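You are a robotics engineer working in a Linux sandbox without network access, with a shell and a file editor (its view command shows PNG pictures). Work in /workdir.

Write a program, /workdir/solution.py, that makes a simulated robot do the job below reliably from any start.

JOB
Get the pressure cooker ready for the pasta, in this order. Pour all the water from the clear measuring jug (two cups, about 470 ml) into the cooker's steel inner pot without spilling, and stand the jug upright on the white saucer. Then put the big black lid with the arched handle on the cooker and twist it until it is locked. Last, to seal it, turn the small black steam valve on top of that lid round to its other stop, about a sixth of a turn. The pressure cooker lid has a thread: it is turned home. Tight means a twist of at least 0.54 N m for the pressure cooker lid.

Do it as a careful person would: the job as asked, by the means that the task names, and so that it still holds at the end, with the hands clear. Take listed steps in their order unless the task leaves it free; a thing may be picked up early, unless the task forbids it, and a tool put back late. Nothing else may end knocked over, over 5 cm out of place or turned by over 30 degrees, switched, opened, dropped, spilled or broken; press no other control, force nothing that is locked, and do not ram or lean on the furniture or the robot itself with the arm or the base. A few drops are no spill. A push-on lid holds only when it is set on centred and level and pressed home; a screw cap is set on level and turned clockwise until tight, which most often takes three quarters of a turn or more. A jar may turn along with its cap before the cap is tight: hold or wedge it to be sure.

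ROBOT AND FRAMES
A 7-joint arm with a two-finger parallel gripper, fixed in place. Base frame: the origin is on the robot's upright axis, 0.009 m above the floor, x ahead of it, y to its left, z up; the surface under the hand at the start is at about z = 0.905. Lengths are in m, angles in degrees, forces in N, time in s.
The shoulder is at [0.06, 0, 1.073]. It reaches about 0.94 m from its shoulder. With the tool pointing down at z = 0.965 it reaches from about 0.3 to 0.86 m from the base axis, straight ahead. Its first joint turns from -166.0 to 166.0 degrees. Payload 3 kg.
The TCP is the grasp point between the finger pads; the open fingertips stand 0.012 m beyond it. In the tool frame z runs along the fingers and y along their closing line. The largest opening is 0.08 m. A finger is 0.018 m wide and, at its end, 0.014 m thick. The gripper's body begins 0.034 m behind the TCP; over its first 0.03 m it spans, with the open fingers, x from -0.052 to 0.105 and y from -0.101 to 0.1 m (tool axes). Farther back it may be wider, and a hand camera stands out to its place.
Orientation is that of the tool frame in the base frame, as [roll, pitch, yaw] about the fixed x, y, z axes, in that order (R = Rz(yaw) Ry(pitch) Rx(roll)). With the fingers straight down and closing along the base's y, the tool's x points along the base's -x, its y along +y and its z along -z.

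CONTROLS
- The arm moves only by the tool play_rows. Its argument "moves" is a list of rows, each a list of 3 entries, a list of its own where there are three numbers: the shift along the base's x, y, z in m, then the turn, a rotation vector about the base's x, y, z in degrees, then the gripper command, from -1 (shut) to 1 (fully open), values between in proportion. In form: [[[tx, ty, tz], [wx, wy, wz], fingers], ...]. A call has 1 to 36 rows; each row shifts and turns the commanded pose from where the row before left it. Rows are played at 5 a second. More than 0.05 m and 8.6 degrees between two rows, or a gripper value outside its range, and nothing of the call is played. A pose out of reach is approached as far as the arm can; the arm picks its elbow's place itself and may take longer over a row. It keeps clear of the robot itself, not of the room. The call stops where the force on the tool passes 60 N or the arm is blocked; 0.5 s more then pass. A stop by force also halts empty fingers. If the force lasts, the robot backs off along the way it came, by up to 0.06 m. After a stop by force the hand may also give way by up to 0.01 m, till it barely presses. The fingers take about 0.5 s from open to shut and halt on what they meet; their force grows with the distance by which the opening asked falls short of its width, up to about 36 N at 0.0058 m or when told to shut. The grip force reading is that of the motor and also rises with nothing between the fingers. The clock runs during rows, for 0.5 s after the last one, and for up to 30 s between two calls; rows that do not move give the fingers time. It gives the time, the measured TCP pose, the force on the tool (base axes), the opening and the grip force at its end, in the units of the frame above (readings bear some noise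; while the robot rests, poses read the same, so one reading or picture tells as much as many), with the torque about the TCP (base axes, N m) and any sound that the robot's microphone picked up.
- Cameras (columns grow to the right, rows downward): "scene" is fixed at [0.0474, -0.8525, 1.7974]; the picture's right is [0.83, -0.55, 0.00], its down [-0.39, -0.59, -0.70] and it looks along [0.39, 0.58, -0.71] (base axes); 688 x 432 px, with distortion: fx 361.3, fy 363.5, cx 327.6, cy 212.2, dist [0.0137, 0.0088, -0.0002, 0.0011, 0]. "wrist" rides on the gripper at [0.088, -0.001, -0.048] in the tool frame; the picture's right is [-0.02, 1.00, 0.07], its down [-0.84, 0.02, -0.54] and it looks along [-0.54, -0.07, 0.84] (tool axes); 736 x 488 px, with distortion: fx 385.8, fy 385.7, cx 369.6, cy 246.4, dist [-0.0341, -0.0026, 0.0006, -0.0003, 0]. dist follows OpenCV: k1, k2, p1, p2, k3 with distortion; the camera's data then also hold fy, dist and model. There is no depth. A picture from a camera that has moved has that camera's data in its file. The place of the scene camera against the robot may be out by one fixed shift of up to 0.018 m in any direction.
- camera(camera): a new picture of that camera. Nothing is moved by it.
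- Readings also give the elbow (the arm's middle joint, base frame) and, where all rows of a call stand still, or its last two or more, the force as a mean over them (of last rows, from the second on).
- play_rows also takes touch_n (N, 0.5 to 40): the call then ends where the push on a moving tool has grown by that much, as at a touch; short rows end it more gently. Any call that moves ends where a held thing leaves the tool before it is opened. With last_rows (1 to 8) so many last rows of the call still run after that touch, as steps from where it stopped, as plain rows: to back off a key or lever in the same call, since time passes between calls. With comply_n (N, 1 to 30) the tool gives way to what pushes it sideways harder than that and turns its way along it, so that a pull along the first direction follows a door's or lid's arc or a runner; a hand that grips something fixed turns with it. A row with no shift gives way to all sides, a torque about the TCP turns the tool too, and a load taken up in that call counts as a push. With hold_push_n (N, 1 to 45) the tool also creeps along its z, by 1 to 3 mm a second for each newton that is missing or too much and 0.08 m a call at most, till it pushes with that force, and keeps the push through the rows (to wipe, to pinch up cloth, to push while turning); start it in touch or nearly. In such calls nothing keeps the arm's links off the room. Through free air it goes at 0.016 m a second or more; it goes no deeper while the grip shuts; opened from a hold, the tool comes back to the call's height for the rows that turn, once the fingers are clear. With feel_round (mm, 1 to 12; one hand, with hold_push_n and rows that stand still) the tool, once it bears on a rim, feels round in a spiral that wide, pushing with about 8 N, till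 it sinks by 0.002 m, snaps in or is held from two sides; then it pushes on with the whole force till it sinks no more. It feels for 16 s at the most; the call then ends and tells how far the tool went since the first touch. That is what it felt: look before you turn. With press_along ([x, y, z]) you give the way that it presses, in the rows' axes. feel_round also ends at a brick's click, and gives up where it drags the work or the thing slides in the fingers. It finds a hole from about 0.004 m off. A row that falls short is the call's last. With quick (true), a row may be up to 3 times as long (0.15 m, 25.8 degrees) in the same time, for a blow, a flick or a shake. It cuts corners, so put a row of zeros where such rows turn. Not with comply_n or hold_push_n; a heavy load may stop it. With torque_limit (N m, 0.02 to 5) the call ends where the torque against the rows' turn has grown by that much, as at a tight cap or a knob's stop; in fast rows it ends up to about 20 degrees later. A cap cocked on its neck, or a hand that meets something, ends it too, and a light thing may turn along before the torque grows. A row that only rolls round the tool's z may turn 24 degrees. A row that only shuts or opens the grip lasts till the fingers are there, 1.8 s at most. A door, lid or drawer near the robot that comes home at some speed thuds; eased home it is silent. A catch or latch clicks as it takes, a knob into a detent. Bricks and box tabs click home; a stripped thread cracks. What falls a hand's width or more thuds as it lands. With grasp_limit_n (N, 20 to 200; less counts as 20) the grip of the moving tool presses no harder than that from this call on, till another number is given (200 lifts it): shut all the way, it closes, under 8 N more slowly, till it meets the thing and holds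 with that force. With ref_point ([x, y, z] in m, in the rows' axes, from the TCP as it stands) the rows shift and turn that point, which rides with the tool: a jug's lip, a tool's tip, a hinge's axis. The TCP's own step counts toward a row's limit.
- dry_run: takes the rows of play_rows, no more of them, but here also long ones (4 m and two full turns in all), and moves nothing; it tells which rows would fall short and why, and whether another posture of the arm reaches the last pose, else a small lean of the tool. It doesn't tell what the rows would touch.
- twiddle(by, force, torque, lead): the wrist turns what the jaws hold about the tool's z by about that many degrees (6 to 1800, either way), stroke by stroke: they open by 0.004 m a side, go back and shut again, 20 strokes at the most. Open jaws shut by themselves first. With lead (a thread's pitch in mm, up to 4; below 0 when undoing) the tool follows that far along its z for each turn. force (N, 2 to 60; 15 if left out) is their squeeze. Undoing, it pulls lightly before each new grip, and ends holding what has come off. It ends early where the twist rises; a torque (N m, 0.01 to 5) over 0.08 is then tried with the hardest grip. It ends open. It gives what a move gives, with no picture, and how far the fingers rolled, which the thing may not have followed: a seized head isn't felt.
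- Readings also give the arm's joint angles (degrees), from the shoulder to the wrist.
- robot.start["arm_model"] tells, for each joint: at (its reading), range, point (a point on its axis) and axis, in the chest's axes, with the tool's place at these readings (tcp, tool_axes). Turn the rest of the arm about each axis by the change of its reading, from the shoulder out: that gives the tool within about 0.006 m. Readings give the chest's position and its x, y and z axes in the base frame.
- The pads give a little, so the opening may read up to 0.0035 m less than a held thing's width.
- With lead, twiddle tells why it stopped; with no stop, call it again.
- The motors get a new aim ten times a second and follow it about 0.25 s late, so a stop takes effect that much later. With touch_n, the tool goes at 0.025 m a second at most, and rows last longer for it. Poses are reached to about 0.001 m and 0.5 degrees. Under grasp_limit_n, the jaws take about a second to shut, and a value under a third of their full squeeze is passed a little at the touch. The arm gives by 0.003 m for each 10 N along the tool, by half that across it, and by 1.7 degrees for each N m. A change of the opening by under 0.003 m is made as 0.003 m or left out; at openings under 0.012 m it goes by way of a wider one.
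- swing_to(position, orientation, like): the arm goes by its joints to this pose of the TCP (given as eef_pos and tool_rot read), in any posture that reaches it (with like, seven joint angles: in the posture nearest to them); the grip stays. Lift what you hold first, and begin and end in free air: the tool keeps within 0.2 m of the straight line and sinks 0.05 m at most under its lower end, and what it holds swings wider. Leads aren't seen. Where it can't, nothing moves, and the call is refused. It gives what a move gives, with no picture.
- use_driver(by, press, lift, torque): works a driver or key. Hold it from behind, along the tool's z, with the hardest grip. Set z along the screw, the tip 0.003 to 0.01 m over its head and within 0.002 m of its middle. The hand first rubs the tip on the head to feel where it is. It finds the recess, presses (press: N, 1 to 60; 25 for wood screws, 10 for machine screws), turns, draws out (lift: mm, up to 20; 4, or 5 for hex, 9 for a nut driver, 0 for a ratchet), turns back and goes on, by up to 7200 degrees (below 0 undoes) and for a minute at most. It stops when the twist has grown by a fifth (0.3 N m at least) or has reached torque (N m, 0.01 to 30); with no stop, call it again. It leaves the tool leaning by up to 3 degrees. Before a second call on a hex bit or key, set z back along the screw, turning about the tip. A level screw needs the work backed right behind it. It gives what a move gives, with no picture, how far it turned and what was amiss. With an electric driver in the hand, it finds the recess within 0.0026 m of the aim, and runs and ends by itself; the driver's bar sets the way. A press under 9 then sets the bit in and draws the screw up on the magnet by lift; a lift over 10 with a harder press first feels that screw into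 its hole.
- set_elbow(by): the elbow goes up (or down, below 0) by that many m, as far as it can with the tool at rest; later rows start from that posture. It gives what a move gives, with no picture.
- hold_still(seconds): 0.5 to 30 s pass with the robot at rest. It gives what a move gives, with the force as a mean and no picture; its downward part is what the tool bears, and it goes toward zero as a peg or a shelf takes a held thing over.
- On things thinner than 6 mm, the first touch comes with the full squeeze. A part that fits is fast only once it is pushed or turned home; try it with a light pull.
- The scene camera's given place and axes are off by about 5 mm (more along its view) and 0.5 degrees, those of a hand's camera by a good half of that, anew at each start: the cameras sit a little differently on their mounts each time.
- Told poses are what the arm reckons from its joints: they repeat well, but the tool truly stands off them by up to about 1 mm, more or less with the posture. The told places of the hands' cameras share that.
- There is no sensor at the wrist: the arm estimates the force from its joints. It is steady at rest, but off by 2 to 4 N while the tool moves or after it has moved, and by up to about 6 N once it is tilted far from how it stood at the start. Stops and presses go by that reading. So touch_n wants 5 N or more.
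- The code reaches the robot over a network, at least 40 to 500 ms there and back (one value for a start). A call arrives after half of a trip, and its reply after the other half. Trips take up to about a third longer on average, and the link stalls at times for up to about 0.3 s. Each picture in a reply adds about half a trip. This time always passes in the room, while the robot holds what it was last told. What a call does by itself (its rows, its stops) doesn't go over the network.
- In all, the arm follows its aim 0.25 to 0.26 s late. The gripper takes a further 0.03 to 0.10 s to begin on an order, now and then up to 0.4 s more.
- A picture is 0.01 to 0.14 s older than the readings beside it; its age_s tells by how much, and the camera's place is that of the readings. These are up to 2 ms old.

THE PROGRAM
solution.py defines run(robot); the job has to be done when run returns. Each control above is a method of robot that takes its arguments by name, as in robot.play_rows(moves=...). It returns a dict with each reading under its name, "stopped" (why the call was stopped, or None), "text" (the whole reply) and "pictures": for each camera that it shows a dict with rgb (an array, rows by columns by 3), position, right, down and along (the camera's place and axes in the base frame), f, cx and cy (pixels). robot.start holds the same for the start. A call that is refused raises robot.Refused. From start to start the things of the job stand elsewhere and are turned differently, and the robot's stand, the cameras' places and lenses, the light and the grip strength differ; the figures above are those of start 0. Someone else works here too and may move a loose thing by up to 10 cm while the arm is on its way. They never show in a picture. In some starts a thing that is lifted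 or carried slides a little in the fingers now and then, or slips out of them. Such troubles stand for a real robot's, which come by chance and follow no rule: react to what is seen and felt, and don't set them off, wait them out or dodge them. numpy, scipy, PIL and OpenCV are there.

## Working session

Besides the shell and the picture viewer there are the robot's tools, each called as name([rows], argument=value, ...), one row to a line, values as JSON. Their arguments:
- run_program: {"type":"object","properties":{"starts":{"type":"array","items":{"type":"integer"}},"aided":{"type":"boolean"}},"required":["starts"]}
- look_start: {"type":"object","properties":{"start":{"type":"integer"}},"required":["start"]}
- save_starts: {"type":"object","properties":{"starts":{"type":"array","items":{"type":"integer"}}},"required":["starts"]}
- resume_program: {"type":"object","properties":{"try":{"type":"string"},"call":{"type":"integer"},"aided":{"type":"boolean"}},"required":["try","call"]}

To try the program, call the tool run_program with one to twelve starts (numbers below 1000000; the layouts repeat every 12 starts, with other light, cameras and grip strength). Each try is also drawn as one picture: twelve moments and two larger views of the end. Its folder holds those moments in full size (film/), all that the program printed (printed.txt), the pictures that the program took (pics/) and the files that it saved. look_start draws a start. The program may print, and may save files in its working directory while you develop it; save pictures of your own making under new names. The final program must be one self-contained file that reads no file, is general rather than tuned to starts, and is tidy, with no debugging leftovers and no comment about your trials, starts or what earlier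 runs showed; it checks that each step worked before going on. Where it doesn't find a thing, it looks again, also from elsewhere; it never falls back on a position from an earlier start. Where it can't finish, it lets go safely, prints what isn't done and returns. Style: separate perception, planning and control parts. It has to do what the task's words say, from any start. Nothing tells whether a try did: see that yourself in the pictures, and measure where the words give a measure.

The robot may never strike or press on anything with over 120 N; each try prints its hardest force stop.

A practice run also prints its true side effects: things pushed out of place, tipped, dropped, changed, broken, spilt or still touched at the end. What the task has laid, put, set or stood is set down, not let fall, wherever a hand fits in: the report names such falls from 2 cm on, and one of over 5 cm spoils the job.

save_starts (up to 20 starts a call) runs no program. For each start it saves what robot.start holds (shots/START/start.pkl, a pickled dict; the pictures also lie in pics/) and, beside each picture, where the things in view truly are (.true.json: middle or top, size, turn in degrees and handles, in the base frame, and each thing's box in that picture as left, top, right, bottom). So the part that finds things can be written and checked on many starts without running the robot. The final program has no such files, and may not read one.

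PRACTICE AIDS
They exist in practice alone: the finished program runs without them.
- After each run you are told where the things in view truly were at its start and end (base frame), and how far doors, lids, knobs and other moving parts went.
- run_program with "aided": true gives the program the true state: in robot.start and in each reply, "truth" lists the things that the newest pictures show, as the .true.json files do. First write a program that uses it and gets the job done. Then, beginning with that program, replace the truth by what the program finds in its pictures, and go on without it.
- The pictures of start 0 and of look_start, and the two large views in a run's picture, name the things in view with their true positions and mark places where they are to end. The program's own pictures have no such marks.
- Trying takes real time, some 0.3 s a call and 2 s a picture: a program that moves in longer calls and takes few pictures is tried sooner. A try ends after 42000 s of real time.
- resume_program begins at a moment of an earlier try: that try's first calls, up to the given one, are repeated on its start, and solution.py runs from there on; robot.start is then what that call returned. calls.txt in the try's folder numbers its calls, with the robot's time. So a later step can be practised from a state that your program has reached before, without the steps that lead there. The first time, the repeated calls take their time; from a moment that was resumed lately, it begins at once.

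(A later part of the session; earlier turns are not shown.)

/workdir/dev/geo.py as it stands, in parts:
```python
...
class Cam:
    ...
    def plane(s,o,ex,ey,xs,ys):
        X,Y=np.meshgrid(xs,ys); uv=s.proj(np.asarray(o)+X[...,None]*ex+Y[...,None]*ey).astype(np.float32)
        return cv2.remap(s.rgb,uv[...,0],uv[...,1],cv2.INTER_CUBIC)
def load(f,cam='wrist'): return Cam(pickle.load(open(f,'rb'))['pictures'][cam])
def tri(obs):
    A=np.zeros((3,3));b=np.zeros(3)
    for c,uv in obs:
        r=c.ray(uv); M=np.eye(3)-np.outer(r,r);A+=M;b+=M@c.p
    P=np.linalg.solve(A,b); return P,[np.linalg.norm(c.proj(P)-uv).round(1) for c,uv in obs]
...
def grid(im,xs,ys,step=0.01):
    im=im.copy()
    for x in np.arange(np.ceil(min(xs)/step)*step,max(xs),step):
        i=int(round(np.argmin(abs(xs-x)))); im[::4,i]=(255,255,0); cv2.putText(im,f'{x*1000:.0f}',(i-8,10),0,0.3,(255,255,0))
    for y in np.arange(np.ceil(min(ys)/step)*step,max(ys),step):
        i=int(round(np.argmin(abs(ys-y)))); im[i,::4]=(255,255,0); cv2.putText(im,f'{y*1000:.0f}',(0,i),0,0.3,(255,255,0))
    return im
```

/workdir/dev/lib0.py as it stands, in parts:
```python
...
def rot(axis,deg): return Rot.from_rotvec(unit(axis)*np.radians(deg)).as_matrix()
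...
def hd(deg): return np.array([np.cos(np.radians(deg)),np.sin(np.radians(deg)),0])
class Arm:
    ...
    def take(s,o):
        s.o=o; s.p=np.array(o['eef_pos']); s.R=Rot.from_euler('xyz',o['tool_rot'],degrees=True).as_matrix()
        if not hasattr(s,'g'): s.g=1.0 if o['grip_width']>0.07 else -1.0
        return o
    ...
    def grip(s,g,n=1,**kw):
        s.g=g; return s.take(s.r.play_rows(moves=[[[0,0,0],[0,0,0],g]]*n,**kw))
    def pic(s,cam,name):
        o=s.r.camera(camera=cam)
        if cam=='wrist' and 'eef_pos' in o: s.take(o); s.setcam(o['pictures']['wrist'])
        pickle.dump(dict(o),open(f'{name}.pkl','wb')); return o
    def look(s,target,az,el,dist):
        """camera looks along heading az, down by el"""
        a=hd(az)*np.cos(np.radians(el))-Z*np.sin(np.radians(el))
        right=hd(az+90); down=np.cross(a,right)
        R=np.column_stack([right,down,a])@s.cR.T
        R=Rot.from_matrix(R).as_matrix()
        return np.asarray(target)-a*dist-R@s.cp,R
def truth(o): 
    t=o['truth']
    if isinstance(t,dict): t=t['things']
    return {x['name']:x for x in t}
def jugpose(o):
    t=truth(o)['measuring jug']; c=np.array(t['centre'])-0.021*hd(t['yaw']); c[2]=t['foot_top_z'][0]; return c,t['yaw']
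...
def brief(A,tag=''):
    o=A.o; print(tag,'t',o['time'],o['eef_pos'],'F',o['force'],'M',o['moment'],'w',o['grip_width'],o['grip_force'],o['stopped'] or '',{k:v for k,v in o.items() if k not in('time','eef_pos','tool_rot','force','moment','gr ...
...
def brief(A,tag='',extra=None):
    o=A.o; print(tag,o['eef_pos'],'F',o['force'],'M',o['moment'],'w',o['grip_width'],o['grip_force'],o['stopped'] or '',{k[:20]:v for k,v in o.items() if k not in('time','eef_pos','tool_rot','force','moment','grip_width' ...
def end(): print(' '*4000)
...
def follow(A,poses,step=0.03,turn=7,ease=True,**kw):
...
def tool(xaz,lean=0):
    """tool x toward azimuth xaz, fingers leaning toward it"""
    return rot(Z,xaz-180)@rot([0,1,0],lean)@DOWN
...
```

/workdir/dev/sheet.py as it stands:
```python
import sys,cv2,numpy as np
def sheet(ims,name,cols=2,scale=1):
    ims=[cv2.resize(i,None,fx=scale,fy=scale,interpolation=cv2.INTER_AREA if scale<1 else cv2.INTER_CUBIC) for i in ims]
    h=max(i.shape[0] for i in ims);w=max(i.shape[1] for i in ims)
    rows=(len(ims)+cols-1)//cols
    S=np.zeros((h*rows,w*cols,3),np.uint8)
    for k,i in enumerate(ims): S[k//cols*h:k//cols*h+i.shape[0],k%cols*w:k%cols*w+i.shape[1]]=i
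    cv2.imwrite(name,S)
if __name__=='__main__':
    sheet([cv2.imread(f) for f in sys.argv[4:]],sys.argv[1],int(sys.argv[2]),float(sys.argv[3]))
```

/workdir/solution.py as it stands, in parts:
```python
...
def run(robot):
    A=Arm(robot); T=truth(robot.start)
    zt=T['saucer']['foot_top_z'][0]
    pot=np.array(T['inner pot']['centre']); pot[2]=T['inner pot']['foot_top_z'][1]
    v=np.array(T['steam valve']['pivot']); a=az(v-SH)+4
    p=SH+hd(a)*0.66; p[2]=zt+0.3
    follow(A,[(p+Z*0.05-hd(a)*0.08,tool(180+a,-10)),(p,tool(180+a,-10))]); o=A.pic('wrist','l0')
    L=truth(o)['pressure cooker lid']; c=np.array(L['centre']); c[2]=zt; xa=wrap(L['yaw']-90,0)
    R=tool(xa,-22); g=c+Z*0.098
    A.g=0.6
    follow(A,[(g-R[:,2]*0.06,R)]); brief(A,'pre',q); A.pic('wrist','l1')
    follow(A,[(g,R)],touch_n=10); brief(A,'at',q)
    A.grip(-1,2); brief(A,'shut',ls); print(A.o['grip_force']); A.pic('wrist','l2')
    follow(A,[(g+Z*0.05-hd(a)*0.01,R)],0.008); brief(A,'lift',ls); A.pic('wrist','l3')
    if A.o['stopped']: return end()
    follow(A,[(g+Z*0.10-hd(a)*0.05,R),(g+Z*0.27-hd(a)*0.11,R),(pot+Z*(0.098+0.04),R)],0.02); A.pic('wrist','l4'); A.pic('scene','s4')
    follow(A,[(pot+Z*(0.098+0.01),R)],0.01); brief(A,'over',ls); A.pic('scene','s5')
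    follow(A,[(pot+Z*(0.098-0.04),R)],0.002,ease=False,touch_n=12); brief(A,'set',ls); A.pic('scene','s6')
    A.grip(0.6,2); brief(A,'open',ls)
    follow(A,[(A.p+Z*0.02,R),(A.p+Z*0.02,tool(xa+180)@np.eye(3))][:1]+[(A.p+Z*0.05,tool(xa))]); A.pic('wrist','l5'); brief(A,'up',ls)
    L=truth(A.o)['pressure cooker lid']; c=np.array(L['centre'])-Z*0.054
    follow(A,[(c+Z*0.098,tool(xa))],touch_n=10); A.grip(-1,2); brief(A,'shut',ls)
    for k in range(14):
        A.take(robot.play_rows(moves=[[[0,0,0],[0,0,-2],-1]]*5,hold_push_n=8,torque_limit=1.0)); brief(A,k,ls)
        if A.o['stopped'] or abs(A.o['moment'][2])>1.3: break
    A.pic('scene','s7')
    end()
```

```bash
cd /workdir && dev/last 1 380; tail -22 $(ls -d runs/* | tail -1)/calls.txt | cut -c1-80
```

```text
== /workdir/runs/007_start7
pre [0.8487, 0.0036, 1.0701] 155.1 F [-0.3, -1.5, -0.2] M [-0.02, 0.06, 0.1] w 0.064 [8.0, 34.7, -8.3, 75.5, -6.9, 50.5, 30.4] 
at [0.8682, -0.0075, 1.0158] 155.1 F [-0.3, -1.2, 1.1] M [0.18, 0.09, 0.2] w 0.064 [6.4, 41.6, -7.9, 71.8, -5.9, 47.5, 29.6] 
shut [0.8689, -0.0077, 1.0158] 155.0 F [3.0, -1.7, 1.1] M [0.25, 0.22, 0.2] w 0.0324 (([0.869, -0.007, 0.971], -115.0, 0, 0.917), ([0.518, 0.167], -46.0), 0.0) 
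59.1
lift [0.8589, -0.0062, 1.0642] 154.9 F [-0.8, -0.8, -7.8] M [0.05, -0.07, 0.15] w 0.0323 (([0.859, -0.006, 1.02], -115.0, 0, 0.965), ([0.518, 0.167], -46.0), 0.0) 
over [0.5181, 0.1672, 1.2581] 155.0 F [-0.2, -2.2, -6.7] M [0.17, 0.16, 0.21] w 0.0323 (([0.518, 0.167, 1.214], -115.0, 0, 1.158), ([0.518, 0.167], -46.0), 0.0) 
set [0.5186, 0.1663, 1.24] 155.0 F [1.6, -2.4, -6.0] M [0.27, -0.24, 0.3] w 0.032 (([0.518, 0.167, 1.194], -115.0, 0, 1.14), None, 0.0) {'stopped in row 14': "the force on the tool changed by as much as was asked; the commanded pose now lies on the row's line, as far along as the tool got"}
open [0.5186, 0.1663, 1.24] 155.0 F [0.3, -1.5, 1.2] M [0.17, 0.23, 0.23] w 0.064 (([0.518, 0.167, 1.194], -115.0, 0, 1.14), None, 0.0) 
up [0.5179, 0.1672, 1.2905] 155.1 F [0.3, -0.1, 0.0] M [-0.12, 0.21, 0.17] w 0.064 (([0.518, 0.167, 1.194], -115.0, 0, 1.14), None, 0.0) 
shut [0.518, 0.1667, 1.2377] 155.0 F [0.0, 0.1, 0.3] M [-0.1, 0.11, 0.06] w 0.032 (([0.518, 0.167, 1.194], -115.0, 0, 1.14), None, 0.0) 
0 [0.518, 0.1667, 1.2376] 145.2 F [0.7, -1.0, 11.3] M [-0.4, 1.09, 0.21] w 0.032 (([0.518, 0.167, 1.193], -125.0, 0, 1.139), None, 0.0) 
1 [0.5179, 0.1667, 1.2374] 135.5 F [-1.2, -1.7, 4.0] M [0.52, -1.46, 0.52] w 0.032 (([0.518, 0.167, 1.193], -134.0, 0, 1.139), None, 0.0) 
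2 [0.5179, 0.1666, 1.2372] 125.5 F [3.1, -2.2, 7.7] M [-0.39, 1.19, 0.43] w 0.032 (([0.518, 0.167, 1.193], -144.0, 0, 1.139), None, 0.0) 
3 [0.518, 0.1667, 1.237] 119.0 F [-1.9, -2.7, 1.3] M [0.19, -1.35, 0.13] w 0.032 (([0.518, 0.167, 1.193], -151.0, 0, 1.139), None, 0.0) {'stopped in row 5': 'the torque grew by the amount asked; the commanded pose is now the measured one'}
5 8.9 s play_rows
6 10.1 s play_rows
7 10.2 s camera
8 12.7 s play_rows
9 12.7 s camera
10 19.4 s play_rows
11 19.4 s camera
12 19.5 s camera
13 21.3 s play_rows
14 21.4 s camera
15 24.8 s play_rows
16 24.8 s camera
17 27.3 s play_rows
18 29.1 s play_rows
19 29.1 s camera
20 31.8 s play_rows
21 33.0 s play_rows
22 34.6 s play_rows
23 36.1 s play_rows
24 37.7 s play_rows
25 39.4 s play_rows
26 39.5 s camera
```

```bash
cd /workdir && cat > dev/e5.py <<'E'
def run(robot):
    A=Arm(robot)
    for k,t in enumerate([10,10,8]+[2]*20):
        A.take(robot.play_rows(moves=[[[0,0,0],[0,0,-t/4],-1]]*4)); brief(A,k,ls)
        if A.o['stopped'] or abs(A.o['moment'][2])>1.5: break
    A.take(robot.hold_still(seconds=2)); brief(A,'hold',ls)
    A.take(robot.play_rows(moves=[[[0,0,0],[0,0,2],-1]])); brief(A,'relax',ls)
    A.take(robot.play_rows(moves=[[[0,0,0.001],[0,0,0],-1]]*12,touch_n=18)); brief(A,'pull',ls)
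    A.grip(0.6,2); brief(A,'open',ls)
    c=A.p.copy()
    follow(A,[(A.p+Z*0.06,A.R)]); A.pic('wrist','a')
    v=np.array(truth(A.o)['steam valve']['pivot'])
    for k,(a,e,d) in enumerate([(0,45,0.2),(30,25,0.2),(60,10,0.2),(110,15,0.22)]):
        follow(A,[A.look(v+Z*0.02,a,e,d)]); brief(A,'look',q); A.pic('wrist',f'v{k}')
    end()
E
cat dev/lib0.py dev/e5.py | sed 's/A=Arm(robot)$/A=Arm(robot); A.setcam(robot.camera(camera="wrist")["pictures"]["wrist"])/' > solution.py
```

```text
(no output)
```

resume_program(try="007_start7", call=21, aided=true)

```text
start 7: the program ran to its end; ended at 64 s after 24 calls; force stops 0; side effects: none; picture: runs/008_start7/film.png
truly, at the start (base frame, m): measuring jug middle [0.451, -0.15, 0.99], turned -5.0 degrees; inner pot middle [0.518, 0.167, 1.073], turned -46.0 degrees; saucer middle [0.366, -0.332, 0.927], turned -176.0 degrees; pressure cooker middle [0.515, 0.164, 1.033], turned -46.0 degrees; steam valve middle [0.881, -0.074, 0.988], turned to 0.0 degrees (shut 0.0, open 60.0); plus key middle [0.459, 0.057, 1.082], slid to -0.0 (shut 0.0, open 0.002); minus key middle [0.405, 0.114, 1.082], slid to -0.0 (shut 0.0, open 0.002); warm key middle [0.454, 0.06, 1.048], slid to -0.0 (shut 0.0, open 0.002); saute key middle [0.428, 0.081, 1.048], slid to -0.0 (shut 0.0, open 0.002); pressure key middle [0.408, 0.108, 1.048], slid to -0.0 (shut 0.0, open 0.002); start key middle [0.442, 0.068, 1.022], slid to -0.0 (shut 0.0, open 0.002); stop key middle [0.415, 0.096, 1.022], slid to -0.0 (shut 0.0, open 0.002)
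truly, at the end (base frame, m): measuring jug middle [0.451, -0.15, 0.99], turned -5.0 degrees; saucer middle [0.366, -0.332, 0.927], turned -176.0 degrees; pressure cooker middle [0.515, 0.164, 1.033], turned -47.0 degrees; steam valve middle [0.49, 0.105, 1.209], turned to 0.0 degrees (shut 0.0, open 60.0); pressure cooker lid middle [0.518, 0.167, 1.193], turned -151.0 degrees; plus key middle [0.459, 0.057, 1.082], slid to -0.0 (shut 0.0, open 0.002); warm key middle [0.454, 0.06, 1.048], slid to -0.0 (shut 0.0, open 0.002); saute key middle [0.427, 0.082, 1.048], slid to -0.0 (shut 0.0, open 0.002); pressure key middle [0.408, 0.109, 1.048], slid to -0.0 (shut 0.0, open 0.002); stop key middle [0.415, 0.097, 1.022], slid to -0.0 (shut 0.0, open 0.002); red measuring cup middle [0.642, -0.144, 0.948], turned -153.0 degrees; open pasta box front flap middle [0.507, -0.367, 1.125], turned to 125.0 degrees (shut 0.0, open 185.0); open pasta box back flap middle [0.568, -0.398, 1.125], turned to 115.0 degrees (shut 0.0, open 185.0)
truly, parts that move: steam valve turns from 0 (shut) to 60 (open) degrees: 0 at the start, 0 to 0 on the way, 0 at the end; plus key slides from 0 (shut) to 2 (open) mm: -0 at the start, -0 to -0 on the way, -0 at the end; minus key slides from 0 (shut) to 2 (open) mm: -0 at the start, -0 to -0 on the way, -0 at the end; warm key slides from 0 (shut) to 2 (open) mm: -0 at the start, -0 to -0 on the way, -0 at the end; saute key slides from 0 (shut) to 2 (open) mm: -0 at the start, -0 to -0 on the way, -0 at the end; pressure key slides from 0 (shut) to 2 (open) mm: -0 at the start, -0 to -0 on the way, -0 at the end; start key slides from 0 (shut) to 2 (open) mm: -0 at the start, -0 to -0 on the way, -0 at the end; stop key slides from 0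 (shut) to 2 (open) mm: -0 at the start, -0 to -0 on the way, -0 at the end
```

```bash
cd /workdir && dev/last 1 250; D=$(ls -d runs/* | tail -1); python3 dev/sheet.py dev/a.png 2 1 $(ls $D/pics/*wrist.png | tail -6)
```

```text
== /workdir/runs/008_start7
0 [0.5181, 0.1668, 1.2375] 145.0 F [-0.8, -1.2, 3.7] M [-0.38, 0.81, 0.18] w 0.032 (([0.518, 0.167, 1.193], -125.0, 0, 1.139), ([0.518, 0.167], -46.0), 0.0) 
1 [0.518, 0.1667, 1.2373] 135.1 F [-1.7, -2.0, 1.7] M [0.41, -1.44, 0.5] w 0.032 (([0.518, 0.167, 1.193], -135.0, 0, 1.139), ([0.518, 0.167], -46.0), 0.0) 
2 [0.518, 0.1667, 1.2372] 127.4 F [1.1, -2.3, 5.1] M [-0.12, 0.99, 0.45] w 0.032 (([0.518, 0.167, 1.193], -143.0, 0, 1.139), ([0.518, 0.167], -46.0), 0.0) 
3 [0.518, 0.1667, 1.2372] 125.7 F [-1.5, -2.7, 2.1] M [0.4, -1.4, 0.46] w 0.032 (([0.518, 0.167, 1.193], -144.0, 0, 1.139), ([0.518, 0.167], -46.0), 0.0) 
4 [0.518, 0.1667, 1.2371] 123.8 F [1.6, -1.7, 4.2] M [-0.37, 1.01, 0.5] w 0.032 (([0.518, 0.167, 1.193], -146.0, 0, 1.139), ([0.518, 0.167], -46.0), 0.0) 
5 [0.518, 0.1667, 1.2371] 121.6 F [-2.0, -2.8, 1.4] M [0.31, -1.47, 0.38] w 0.032 (([0.518, 0.167, 1.193], -148.0, 0, 1.139), ([0.518, 0.167], -46.0), 0.0) 
6 [0.518, 0.1667, 1.2371] 119.8 F [-1.3, -1.5, 1.1] M [0.33, -1.43, 0.53] w 0.032 (([0.518, 0.167, 1.193], -150.0, 0, 1.139), ([0.518, 0.167], -46.0), 0.0) 
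7 [0.5179, 0.1667, 1.2371] 119.0 F [0.1, -2.1, 3.9] M [-0.14, 0.91, 1.31] w 0.032 (([0.518, 0.167, 1.193], -151.0, 0, 1.139), ([0.518, 0.167], -46.0), 0.0) 
8 [0.5178, 0.1669, 1.2371] 118.2 F [-1.2, -2.3, 1.4] M [0.13, -0.14, 2.11] w 0.0322 (([0.518, 0.167, 1.193], -151.0, 0, 1.139), ([0.518, 0.167], -46.0), 0.0) 
hold [0.5178, 0.1669, 1.2371] 118.0 F [-1.3, -1.6, 1.4] M [0.15, -0.62, 1.95] w 0.0322 (([0.518, 0.167, 1.193], -151.0, 0, 1.139), ([0.518, 0.167], -46.0), 0.0) 
relax [0.5178, 0.1669, 1.2371] 118.0 F [0.5, -0.9, 2.9] M [-0.03, 0.74, 1.12] w 0.0322 (([0.518, 0.167, 1.193], -151.0, 0, 1.139), ([0.518, 0.167], -46.0), 0.0) 
pull [0.518, 0.167, 1.2371] 118.0 F [0.3, -1.0, 1.2] M [-0.2, 1.05, 0.59] w 0.0322 (([0.518, 0.167, 1.193], -151.0, 0, 1.139), ([0.519, 0.168], -46.0), 0.0) {'stopped in row 8': "the force on the tool changed by as much as was asked; the commanded po
open [0.518, 0.1671, 1.2375] 116.8 F [-0.1, -1.6, 0.7] M [-0.03, 0.17, 0.14] w 0.0642 (([0.518, 0.167, 1.193], -151.0, 0, 1.139), ([0.519, 0.168], -46.0), 0.0) 
look [0.4406, 0.1008, 1.3282] 176.7 F [1.3, -0.9, 0.7] M [0.07, 0.17, -0.02] w 0.0642 [22.5, -33.0, -5.5, 115.3, -2.1, 86.6, 20.4] 
look [0.4175, 0.0589, 1.3033] -154.1 F [-0.5, 1.4, 1.8] M [-0.43, 0.17, 0.02] w 0.0642 [30.8, -52.8, -17.7, 136.2, -3.1, 66.4, -10.8] 
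look [0.4386, 0.0097, 1.2781] -125.0 F [0.5, 4.5, 1.3] M [-0.76, 0.29, -0.02] w 0.0642 [46.3, -60.7, -40.8, 137.0, 0.0, 64.8, -44.9] 
look [0.5327, -0.011, 1.2928] -74.5 F [-1.0, 3.3, 0.5] M [-0.61, 0.11, -0.08] w 0.0642 [93.0, -46.7, -72.2, 89.8, -4.0, 107.2, -81.5] 
```

View /workdir/dev/a.png

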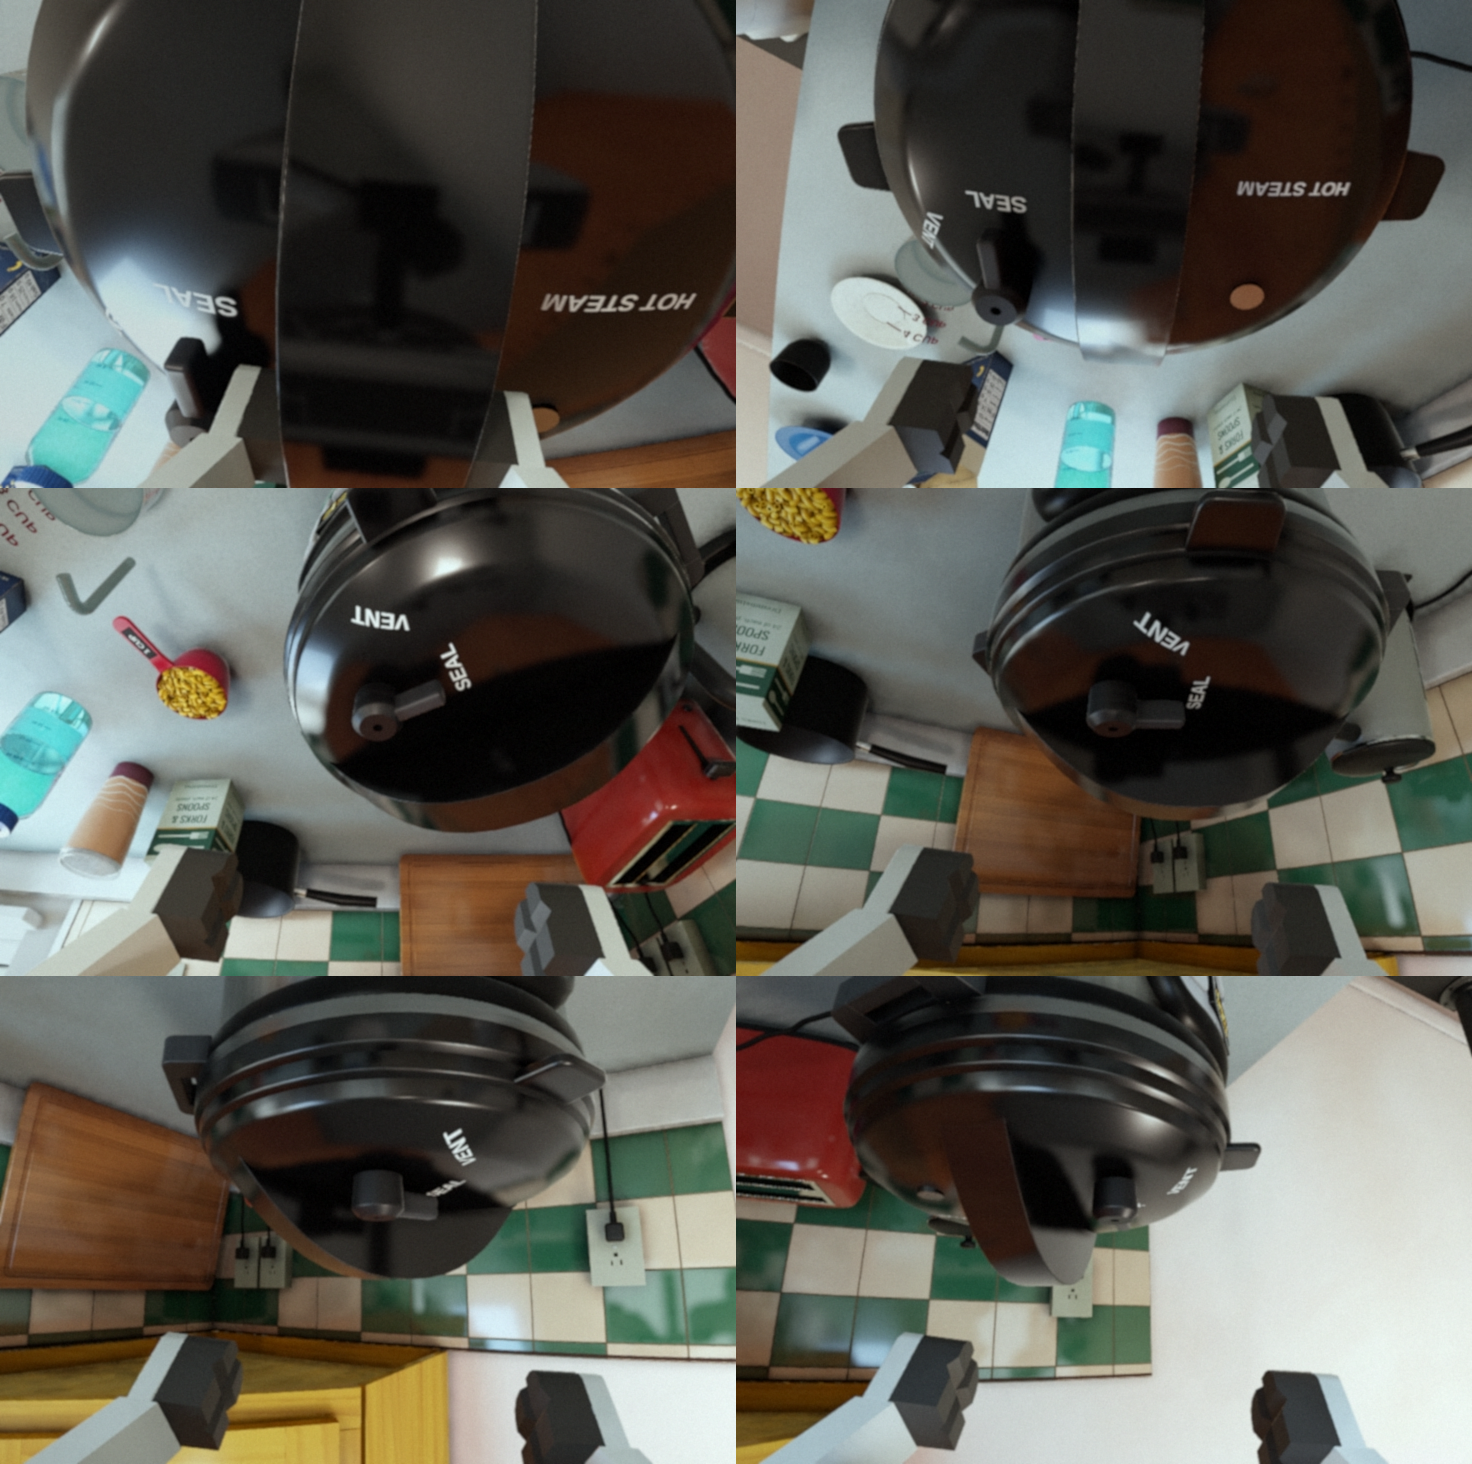

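```bash
cd /workdir && cat > dev/m4.py <<'E'
import sys; sys.path.insert(0,'dev')
from geo import *
C=[load(f'runs/008_start7/{k}.pkl') for k in ('a','v0','v1','v2','v3')]
o=np.array([0.518,0.167,1.139]);R=np.array([hd(-151.3),hd(-61.3),Z])
for n,obs in dict(hub=[(C[0],(260,310)),(C[1],(377,239)),(C[2],(376,239)),(C[3],(376,241))],seal=[(C[0],(261,202)),(C[1],(456,180)),(C[2],(463,205)),(C[3],(447,212))],vent=[(C[1],(381,131)),(C[2],(425,145)),(C[3],(461,171)),(C[4],(448,204))],tip=[(C[0],(251,243)),(C[1],(444,207)),(C[2],(448,235)),(C[3],(437,242))]).items():
    P,e=tri(obs); print(n,R@(P-o),e)
xs=np.arange(-0.13,0.13,0.0003);ys=np.arange(0.13,-0.02,-0.0003)
g=lambda im:(255*(im/255)**0.5).astype(np.uint8)
a=grid(g(C[3].plane(o+R[0]*0.055,R[1],Z,xs,ys)),xs,ys);b=grid(g(C[3].plane(o+R[0]*0.016,R[1],Z,xs,ys)),xs,ys)
cv2.imwrite('dev/a.png',np.hstack([a,b])[...,::-1])
E
python3 dev/m4.py; cat runs/008_start7/calls.txt | tail -14
cat > dev/e6.py <<'E'
def run(robot):
    A=Arm(robot); A.g=0.6
    T=truth(robot.camera(camera='scene')); v=np.array(T['steam valve']['pivot']); yaw=209
    base=v-Z*0.06
    def pose(t,z): return base+rot(Z,yaw+t)@np.array([-0.019,-0.03,z]),tool(yaw+t,-8)
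    follow(A,[(A.p+Z*0.05,A.R)]); A.g=-1
    follow(A,[pose(0,0.16)]); A.pic('wrist','a')
    follow(A,[pose(0,0.11)]); brief(A,'pre',ls)
    follow(A,[pose(0,0.08)],touch_n=6); brief(A,'down',ls); A.pic('wrist','b')
    t=0
    for dt in [10]*6+[3]*10:
        follow(A,[pose(t+dt/2,0.08),pose(t+dt,0.08)],0.002,2,ease=False); t+=dt; brief(A,t,ls)
        if np.linalg.norm(A.o['force'])>10: break
    follow(A,[pose(t-15,0.08),pose(t-15,0.16)]); brief(A,'off',ls)
    follow(A,[pose(0,0.16)]); A.pic('wrist','c'); A.take(robot.hold_still(seconds=5)); brief(A,'off',ls)
    end()
E
cat dev/lib0.py dev/e6.py > solution.py
```

```text
hub [0.0569 0.0464 0.0786] [np.float64(2.7), np.float64(2.2), np.float64(0.7), np.float64(2.9)]
seal [0.0571 0.0022 0.059 ] [np.float64(1.7), np.float64(1.7), np.float64(0.3), np.float64(1.1)]
vent [0.0927 0.0245 0.0499] [np.float64(1.7), np.float64(2.2), np.float64(0.4), np.float64(0.5)]
tip [0.0575 0.0108 0.0761] [np.float64(2.4), np.float64(2.6), np.float64(1.0), np.float64(0.3)]
32 48.0 s hold_still
33 48.7 s play_rows
34 50.9 s play_rows
35 52.4 s play_rows
36 54.0 s play_rows
37 54.1 s camera
38 56.9 s play_rows
39 57.0 s camera
40 59.2 s play_rows
41 59.2 s camera
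42 61.3 s play_rows
43 61.3 s camera
44 63.9 s play_rows
45 64.2 s camera
```

View /workdir/dev/a.png

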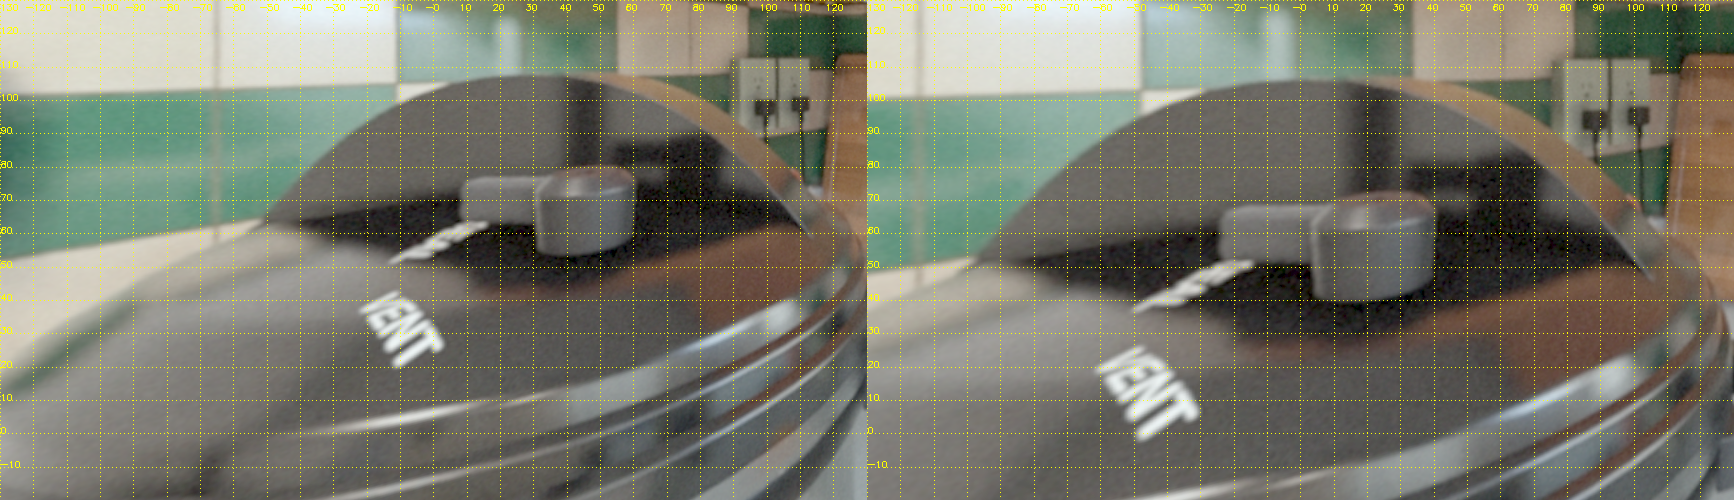

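resume_program(try="008_start7", call=35, aided=true)

```text
start 7: the program ran to its end; ended at 87 s after 22 calls; force stops 0; side effects: none; picture: runs/009_start7/film.png
truly, at the start (base frame, m): measuring jug middle [0.451, -0.15, 0.99], turned -5.0 degrees; inner pot middle [0.518, 0.167, 1.073], turned -46.0 degrees; saucer middle [0.366, -0.332, 0.927], turned -176.0 degrees; pressure cooker middle [0.515, 0.164, 1.033], turned -46.0 degrees; steam valve middle [0.881, -0.074, 0.988], turned to 0.0 degrees (shut 0.0, open 60.0); plus key middle [0.459, 0.057, 1.082], slid to -0.0 (shut 0.0, open 0.002); minus key middle [0.405, 0.114, 1.082], slid to -0.0 (shut 0.0, open 0.002); warm key middle [0.454, 0.06, 1.048], slid to -0.0 (shut 0.0, open 0.002); saute key middle [0.428, 0.081, 1.048], slid to -0.0 (shut 0.0, open 0.002); pressure key middle [0.408, 0.108, 1.048], slid to -0.0 (shut 0.0, open 0.002); start key middle [0.442, 0.068, 1.022], slid to -0.0 (shut 0.0, open 0.002); stop key middle [0.415, 0.096, 1.022], slid to -0.0 (shut 0.0, open 0.002)
truly, at the end (base frame, m): measuring jug middle [0.451, -0.15, 0.99], turned -5.0 degrees; saucer middle [0.366, -0.332, 0.927], turned -176.0 degrees; pressure cooker middle [0.515, 0.164, 1.033], turned -47.0 degrees; steam valve middle [0.488, 0.101, 1.209], turned to 60.0 degrees (shut 0.0, open 60.0); pressure cooker lid middle [0.518, 0.167, 1.193], turned -151.0 degrees; plus key middle [0.459, 0.057, 1.082], slid to -0.0 (shut 0.0, open 0.002); minus key middle [0.405, 0.115, 1.082], slid to -0.0 (shut 0.0, open 0.002); warm key middle [0.454, 0.06, 1.048], slid to -0.0 (shut 0.0, open 0.002); saute key middle [0.427, 0.082, 1.048], slid to -0.0 (shut 0.0, open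 0.002); pressure key middle [0.408, 0.109, 1.048], slid to -0.0 (shut 0.0, open 0.002); start key middle [0.442, 0.068, 1.022], slid to -0.0 (shut 0.0, open 0.002); stop key middle [0.415, 0.097, 1.022], slid to -0.0 (shut 0.0, open 0.002); kettle lid middle [0.567, 0.52, 1.132], turned to -0.0 degrees (shut 0.0, open 82.0)
truly, parts that move: steam valve turns from 0 (shut) to 60 (open) degrees: 0 at the start, 0 to 60 on the way, 60 at the end; plus key slides from 0 (shut) to 2 (open) mm: -0 at the start, -0 to -0 on the way, -0 at the end; minus key slides from 0 (shut) to 2 (open) mm: -0 at the start, -0 to -0 on the way, -0 at the end; warm key slides from 0 (shut) to 2 (open) mm: -0 at the start, -0 to -0 on the way, -0 at the end; saute key slides from 0 (shut) to 2 (open) mm: -0 at the start, -0 to -0 on the way, -0 at the end; pressure key slides from 0 (shut) to 2 (open) mm: -0 at the start, -0 to -0 on the way, -0 at the end; start key slides from 0 (shut) to 2 (open) mm: -0 at the start, -0 to -0 on the way, -0 at the end; stop key slides from 0 (shut) to 2 (open) mm: -0 at the start, -0 to -0 on the way, -0 at the end
```

```bash
cd /workdir && dev/last 1 250 | sed 's/(\[0.518, 0.167, 1.193\], -151.0, 0, 1.139), None,//'; D=$(ls -d runs/* | tail -1); python3 dev/sheet.py dev/a.png 3 0.7 $(ls $D/pics/*wrist.png | tail -3)
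```

```text
== /workdir/runs/009_start7
pre [0.4935, 0.1359, 1.2492] -151.3 F [-0.8, -0.4, 1.7] M [-0.22, 0.08, 0.16] w 0.0 ( 0.0) 
down [0.4939, 0.137, 1.2185] -150.8 F [-0.3, 0.5, 0.6] M [-0.16, 0.14, 0.06] w 0.0 ( 0.0) 
10 [0.4882, 0.1365, 1.2194] -141.0 F [-0.4, 0.2, 1.6] M [-0.17, 0.15, 0.02] w 0.0 ( 0.0) 
20 [0.4829, 0.1364, 1.2194] -131.2 F [2.5, 3.5, 0.1] M [-0.12, 0.12, -0.01] w 0.0 ( 5.3) 
30 [0.4754, 0.1311, 1.2191] -120.7 F [0.6, 1.0, 0.2] M [-0.11, 0.25, -0.07] w 0.0 ( 21.8) 
40 [0.471, 0.1303, 1.2186] -111.1 F [0.7, 1.3, 1.3] M [0.08, 0.1, -0.08] w 0.0 ( 27.9) 
50 [0.4654, 0.1244, 1.2187] -101.1 F [1.4, -0.8, 1.0] M [-0.19, 0.35, 0.11] w 0.0 ( 41.0) 
60 [0.463, 0.1213, 1.219] -91.2 F [0.9, 1.5, 0.6] M [-0.04, 0.37, -0.14] w 0.0 ( 47.6) 
63 [0.4615, 0.1184, 1.2192] -87.8 F [0.9, -0.2, 1.3] M [-0.1, 0.29, 0.04] w 0.0 ( 54.4) 
66 [0.4606, 0.1176, 1.2185] -85.0 F [0.2, -0.4, 1.8] M [-0.08, 0.13, 0.03] w 0.0 ( 60.0) {'heard': 'click'}
69 [0.4592, 0.1155, 1.2194] -81.9 F [0.8, 0.8, 1.0] M [-0.17, 0.32, 0.19] w 0.0 ( 60.0) 
72 [0.4588, 0.1149, 1.2191] -79.1 F [2.0, 4.7, 1.2] M [-0.22, 0.43, 0.16] w 0.0 ( 60.0) 
75 [0.459, 0.1143, 1.219] -76.0 F [1.6, 11.3, 1.3] M [-0.29, 0.49, 0.07] w 0.0 ( 60.0) 
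off [0.4614, 0.1172, 1.2989] -90.7 F [1.8, 2.3, 0.0] M [-0.4, 0.26, 0.0] w 0.0 ( 60.0) 
off [0.4944, 0.1364, 1.2993] -151.1 F [-0.9, -0.9, 1.2] M [-0.16, 0.18, 0.08] w 0.0 ( 60.0) 
```

View /workdir/dev/a.png

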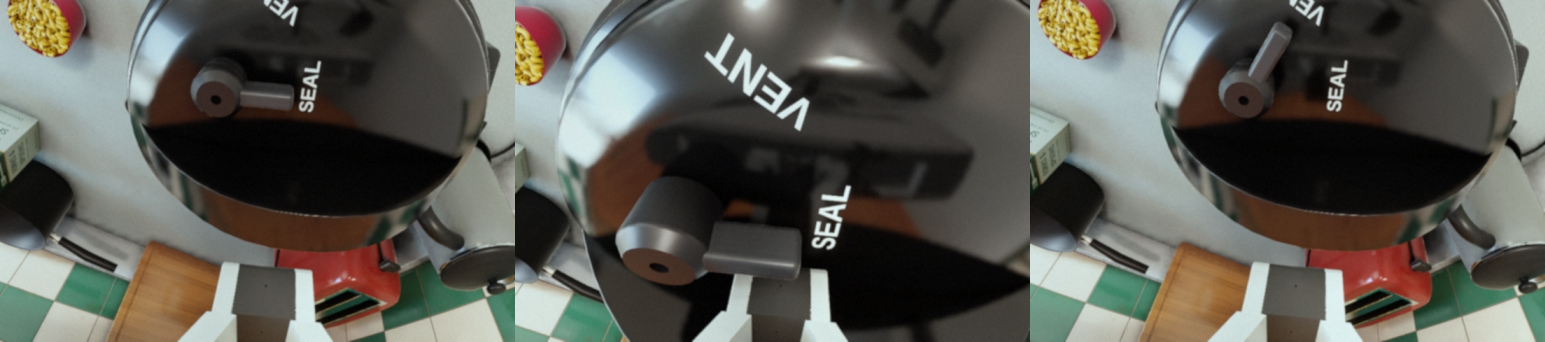

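```bash
cd /workdir && cat > dev/e7.py <<'E'
def l2(o):
    t=truth(o)['pressure cooker lid']; return t['centre'],t['yaw'],t['tilt']
def run(robot):
    A=Arm(robot); A.g=-1
    pot=np.array([0.518,0.1667,1.15]); R=tool(185)
    for off in ([0.012,0],[0.008,0],[0,0.008],[0.005,0],[0,-0.005],[-0.003,0],[0,0.003]):
        c=pot+np.r_[off,0]
        follow(A,[(c+Z*0.11,R)],0.01)
        follow(A,[(c+Z*0.06,R)],0.002,ease=False,touch_n=14); brief(A,off,l2)
        follow(A,[(A.p+Z*0.025,A.R)],0.003,ease=False,touch_n=28); brief(A,'   up',l2)
        if A.o['stopped']: break
    else:
        c=pot+[0.004,0.005,0]
        follow(A,[(c+Z*0.11,R)],0.01)
        follow(A,[(c+Z*0.06,R)],0.002,ease=False,touch_n=10); brief(A,'last',l2)
        A.take(robot.play_rows(moves=[[[0,0,0],[0,0,0],-1]]*10,hold_push_n=8,feel_round=10)); brief(A,'feel',l2); print(A.o['text'])
    end()
E
sed -i 's/R=tool(185)/R=tool(185,-22)/; s/feel_round=10/feel_round=10,press_along=[0,0,-1]/' dev/e7.py
cat dev/lib0.py dev/e7.py > solution.py
```

```text
(no output)
```

resume_program(try="007_start7", call=12, aided=true)

```text
start 7: the program ran to its end; ended at 78 s after 24 calls; force stops 0; side effects: cooker lid is still touched; picture: runs/010_start7/film.png
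truly, at the start (base frame, m): measuring jug middle [0.451, -0.15, 0.99], turned -5.0 degrees; inner pot middle [0.518, 0.167, 1.073], turned -46.0 degrees; saucer middle [0.366, -0.332, 0.927], turned -176.0 degrees; pressure cooker middle [0.515, 0.164, 1.033], turned -46.0 degrees; steam valve middle [0.881, -0.074, 0.988], turned to 0.0 degrees (shut 0.0, open 60.0); plus key middle [0.459, 0.057, 1.082], slid to -0.0 (shut 0.0, open 0.002); minus key middle [0.405, 0.114, 1.082], slid to -0.0 (shut 0.0, open 0.002); warm key middle [0.454, 0.06, 1.048], slid to -0.0 (shut 0.0, open 0.002); saute key middle [0.428, 0.081, 1.048], slid to -0.0 (shut 0.0, open 0.002); pressure key middle [0.408, 0.108, 1.048], slid to -0.0 (shut 0.0, open 0.002); start key middle [0.442, 0.068, 1.022], slid to -0.0 (shut 0.0, open 0.002); stop key middle [0.415, 0.096, 1.022], slid to -0.0 (shut 0.0, open 0.002)
truly, at the end (base frame, m): measuring jug middle [0.451, -0.15, 0.99], turned -5.0 degrees; saucer middle [0.366, -0.332, 0.927], turned -176.0 degrees; pressure cooker middle [0.515, 0.164, 1.033], turned -47.0 degrees; steam valve middle [0.565, 0.118, 1.209], turned to 0.0 degrees (shut 0.0, open 60.0); pressure cooker lid middle [0.521, 0.17, 1.193], turned -85.0 degrees; plus key middle [0.459, 0.057, 1.082], slid to -0.0 (shut 0.0, open 0.002); minus key middle [0.405, 0.114, 1.082], slid to -0.0 (shut 0.0, open 0.002); warm key middle [0.454, 0.06, 1.048], slid to -0.0 (shut 0.0, open 0.002); pressure key middle [0.408, 0.108, 1.048], slid to -0.0 (shut 0.0, open 0.002); saute key middle [0.427, 0.081, 1.048], slid to -0.0 (shut 0.0, open 0.002); start key middle [0.442, 0.068, 1.022], slid to -0.0 (shut 0.0, open 0.002); stop key middle [0.415, 0.096, 1.022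], slid to -0.0 (shut 0.0, open 0.002); red measuring cup middle [0.642, -0.144, 0.948], turned -153.0 degrees
truly, parts that move: steam valve turns from 0 (shut) to 60 (open) degrees: 0 at the start, 0 to 0 on the way, 0 at the end; plus key slides from 0 (shut) to 2 (open) mm: -0 at the start, -0 to -0 on the way, -0 at the end; minus key slides from 0 (shut) to 2 (open) mm: -0 at the start, -0 to -0 on the way, -0 at the end; warm key slides from 0 (shut) to 2 (open) mm: -0 at the start, -0 to -0 on the way, -0 at the end; saute key slides from 0 (shut) to 2 (open) mm: -0 at the start, -0 to -0 on the way, -0 at the end; pressure key slides from 0 (shut) to 2 (open) mm: -0 at the start, -0 to -0 on the way, -0 at the end; start key slides from 0 (shut) to 2 (open) mm: -0 at the start, -0 to -0 on the way, -0 at the end; stop key slides from 0 (shut) to 2 (open) mm: -0 at the start, -0 to -0 on the way, -0 at the end
```

```bash
cd /workdir && dev/last 1 180
```

```text
== /workdir/runs/010_start7
[0.012, 0] [0.53, 0.1663, 1.2471] -174.9 F [0.0, 0.2, -6.5] M [-0.14, 0.47, 0.12] w 0.032 ([0.529, 0.166, 1.201], -85.0, 1) {'stopped in row 11': "the force on the tool changed by 
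   up [0.5292, 0.1661, 1.2729] -175.0 F [0.7, 0.3, -7.3] M [-0.25, 0.4, -0.1] w 0.032 ([0.529, 0.167, 1.227], -85.0, 0) 
[0.008, 0] [0.5266, 0.1669, 1.2452] -175.0 F [-1.8, 1.4, -8.1] M [-0.12, 0.19, 0.24] w 0.032 ([0.525, 0.167, 1.199], -85.0, 2) {'stopped in row 12': "the force on the tool changed 
   up [0.5269, 0.167, 1.2708] -174.9 F [-0.1, 0.7, -8.1] M [-0.12, 0.1, 0.21] w 0.032 ([0.526, 0.167, 1.225], -85.0, 1) 
[0, 0.008] [0.5174, 0.1748, 1.2463] -174.6 F [-0.2, -2.2, -4.6] M [-0.25, -0.26, -0.01] w 0.032 ([0.517, 0.174, 1.2], -85.0, 1) {'stopped in row 12': "the force on the tool changed
   up [0.5181, 0.1746, 1.2708] -175.0 F [-0.3, 0.2, -7.9] M [-0.25, 0.15, -0.04] w 0.032 ([0.517, 0.174, 1.225], -85.0, 1) 
[0.005, 0] [0.5222, 0.1671, 1.2392] -175.0 F [-1.9, 0.2, -5.3] M [-0.07, -0.26, 0.15] w 0.032 ([0.522, 0.167, 1.193], -85.0, 0) {'stopped in row 16': "the force on the tool changed
   up [0.5226, 0.1672, 1.2642] -175.1 F [-1.4, -0.5, -6.9] M [-0.06, 0.13, -0.08] w 0.032 ([0.522, 0.167, 1.218], -85.0, 0) 
[0, -0.005] [0.5174, 0.1633, 1.2391] -175.0 F [-1.4, 2.4, -4.2] M [-0.13, -0.17, 0.21] w 0.032 ([0.517, 0.163, 1.193], -85.0, 0) {'stopped in row 14': "the force on the tool change
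   up [0.5173, 0.1614, 1.2643] -174.9 F [-0.6, 0.3, -7.2] M [-0.21, 0.21, 0.17] w 0.032 ([0.517, 0.161, 1.218], -85.0, 0) 
[-0.003, 0] [0.5148, 0.1663, 1.2408] -175.1 F [-0.6, -0.5, -6.1] M [0.11, 0.17, 0.13] w 0.032 ([0.514, 0.166, 1.194], -85.0, 0) {'stopped in row 16': "the force on the tool changed
   up [0.5158, 0.1674, 1.2666] -174.8 F [-0.6, 1.0, -5.6] M [-0.16, 0.12, -0.02] w 0.032 ([0.515, 0.167, 1.22], -85.0, 0) 
[0, 0.003] [0.5171, 0.1691, 1.2399] -175.3 F [-1.8, 0.2, 1.8] M [-0.34, 1.82, 0.19] w 0.032 ([0.516, 0.169, 1.194], -85.0, 0) {'stopped in row 15': "the force on the tool changed b
   up [0.5181, 0.1694, 1.2652] -174.9 F [0.9, -0.2, -8.5] M [-0.04, 0.26, 0.0] w 0.032 ([0.517, 0.169, 1.219], -85.0, 0) 
last [0.5216, 0.1718, 1.2464] -174.7 F [-0.4, 0.2, -6.8] M [-0.3, 0.53, 0.16] w 0.032 ([0.52, 0.171, 1.2], -85.0, 1) {'stopped in row 10': "the force on the tool changed by as much
feel [0.5213, 0.1696, 1.2391] -175.2 F [-0.7, 0.3, -2.8] M [-0.16, 0.34, 0.1] w 0.032 ([0.521, 0.17, 1.193], -85.0, 0) {'the tool went since ': '[-0.0003, -0.0027, -0.0067]', 'stop
time: 77.8
eef_pos: [0.5213, 0.1696, 1.2391]
tool_rot: [-180.0, 22.2, -175.2]
force: [-0.7, 0.3, -2.8]
mean force: [0.13, 0.01, -0.12]
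moment: [-0.16, 0.34, 0.1]
grip_width: 0.032
grip_force: 59.2
joint angles: [22.4, -24.9, -0.2, 126.3, -7.8, 57.5, 20.4]
elbow: [0.006, -0.023, 1.394]
joints allow a turn about the tool's z of: [150.0, -270.0]
the tool went since the first touch: [-0.0003, -0.0027, -0.0067]
chest position: [-0.0, -0.0001, 1.0729]
chest axes: [[1.0, 0.0, 0.0], [0.0, 1.0, 0.0], [0.0, 0.0, 1.0]]
stopped in row 10: it sank and bears again, or is held from two sides; the commanded pose is now the measured one
```

```bash
cd /workdir && tail -2 runs/010_start7/calls.txt; cat > dev/e8.py <<'E'
def l2(o):
    t=truth(o)['pressure cooker lid']; return t['centre'],t['yaw'],t['tilt']
def run(robot):
    A=Arm(robot); A.g=-1
    for k in range(8):
        A.take(robot.play_rows(moves=[[[0,0,0],[0,0,-1],-1]]*12,torque_limit=1.0)); brief(A,k,l2)
        if A.o['stopped'] or abs(A.o['moment'][2])>1.3: break
    A.grip(0.6,2); brief(A,'open',l2)
    follow(A,[(A.p+Z*0.06,A.R)])
    c,yaw=jugpose(robot.camera(camera='scene')); A.g=-0.1
    g=c+hd(yaw)*0.094
    follow(A,[(g+Z*0.38,tool(yaw+180))])
    for lean in (-20,-10,0,10,20):
        follow(A,[(g+Z*0.17,tool(yaw+180,lean))])
        follow(A,[(g+Z*0.09,A.R)],0.002,ease=False,touch_n=6); brief(A,(lean,round(A.p[2]-c[2],4)),js)
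        follow(A,[(g+Z*0.17,A.R)])
    end()
E
cat dev/lib0.py dev/e8.py > solution.py
```

```text
35 74.2 s play_rows
36 77.8 s play_rows
```

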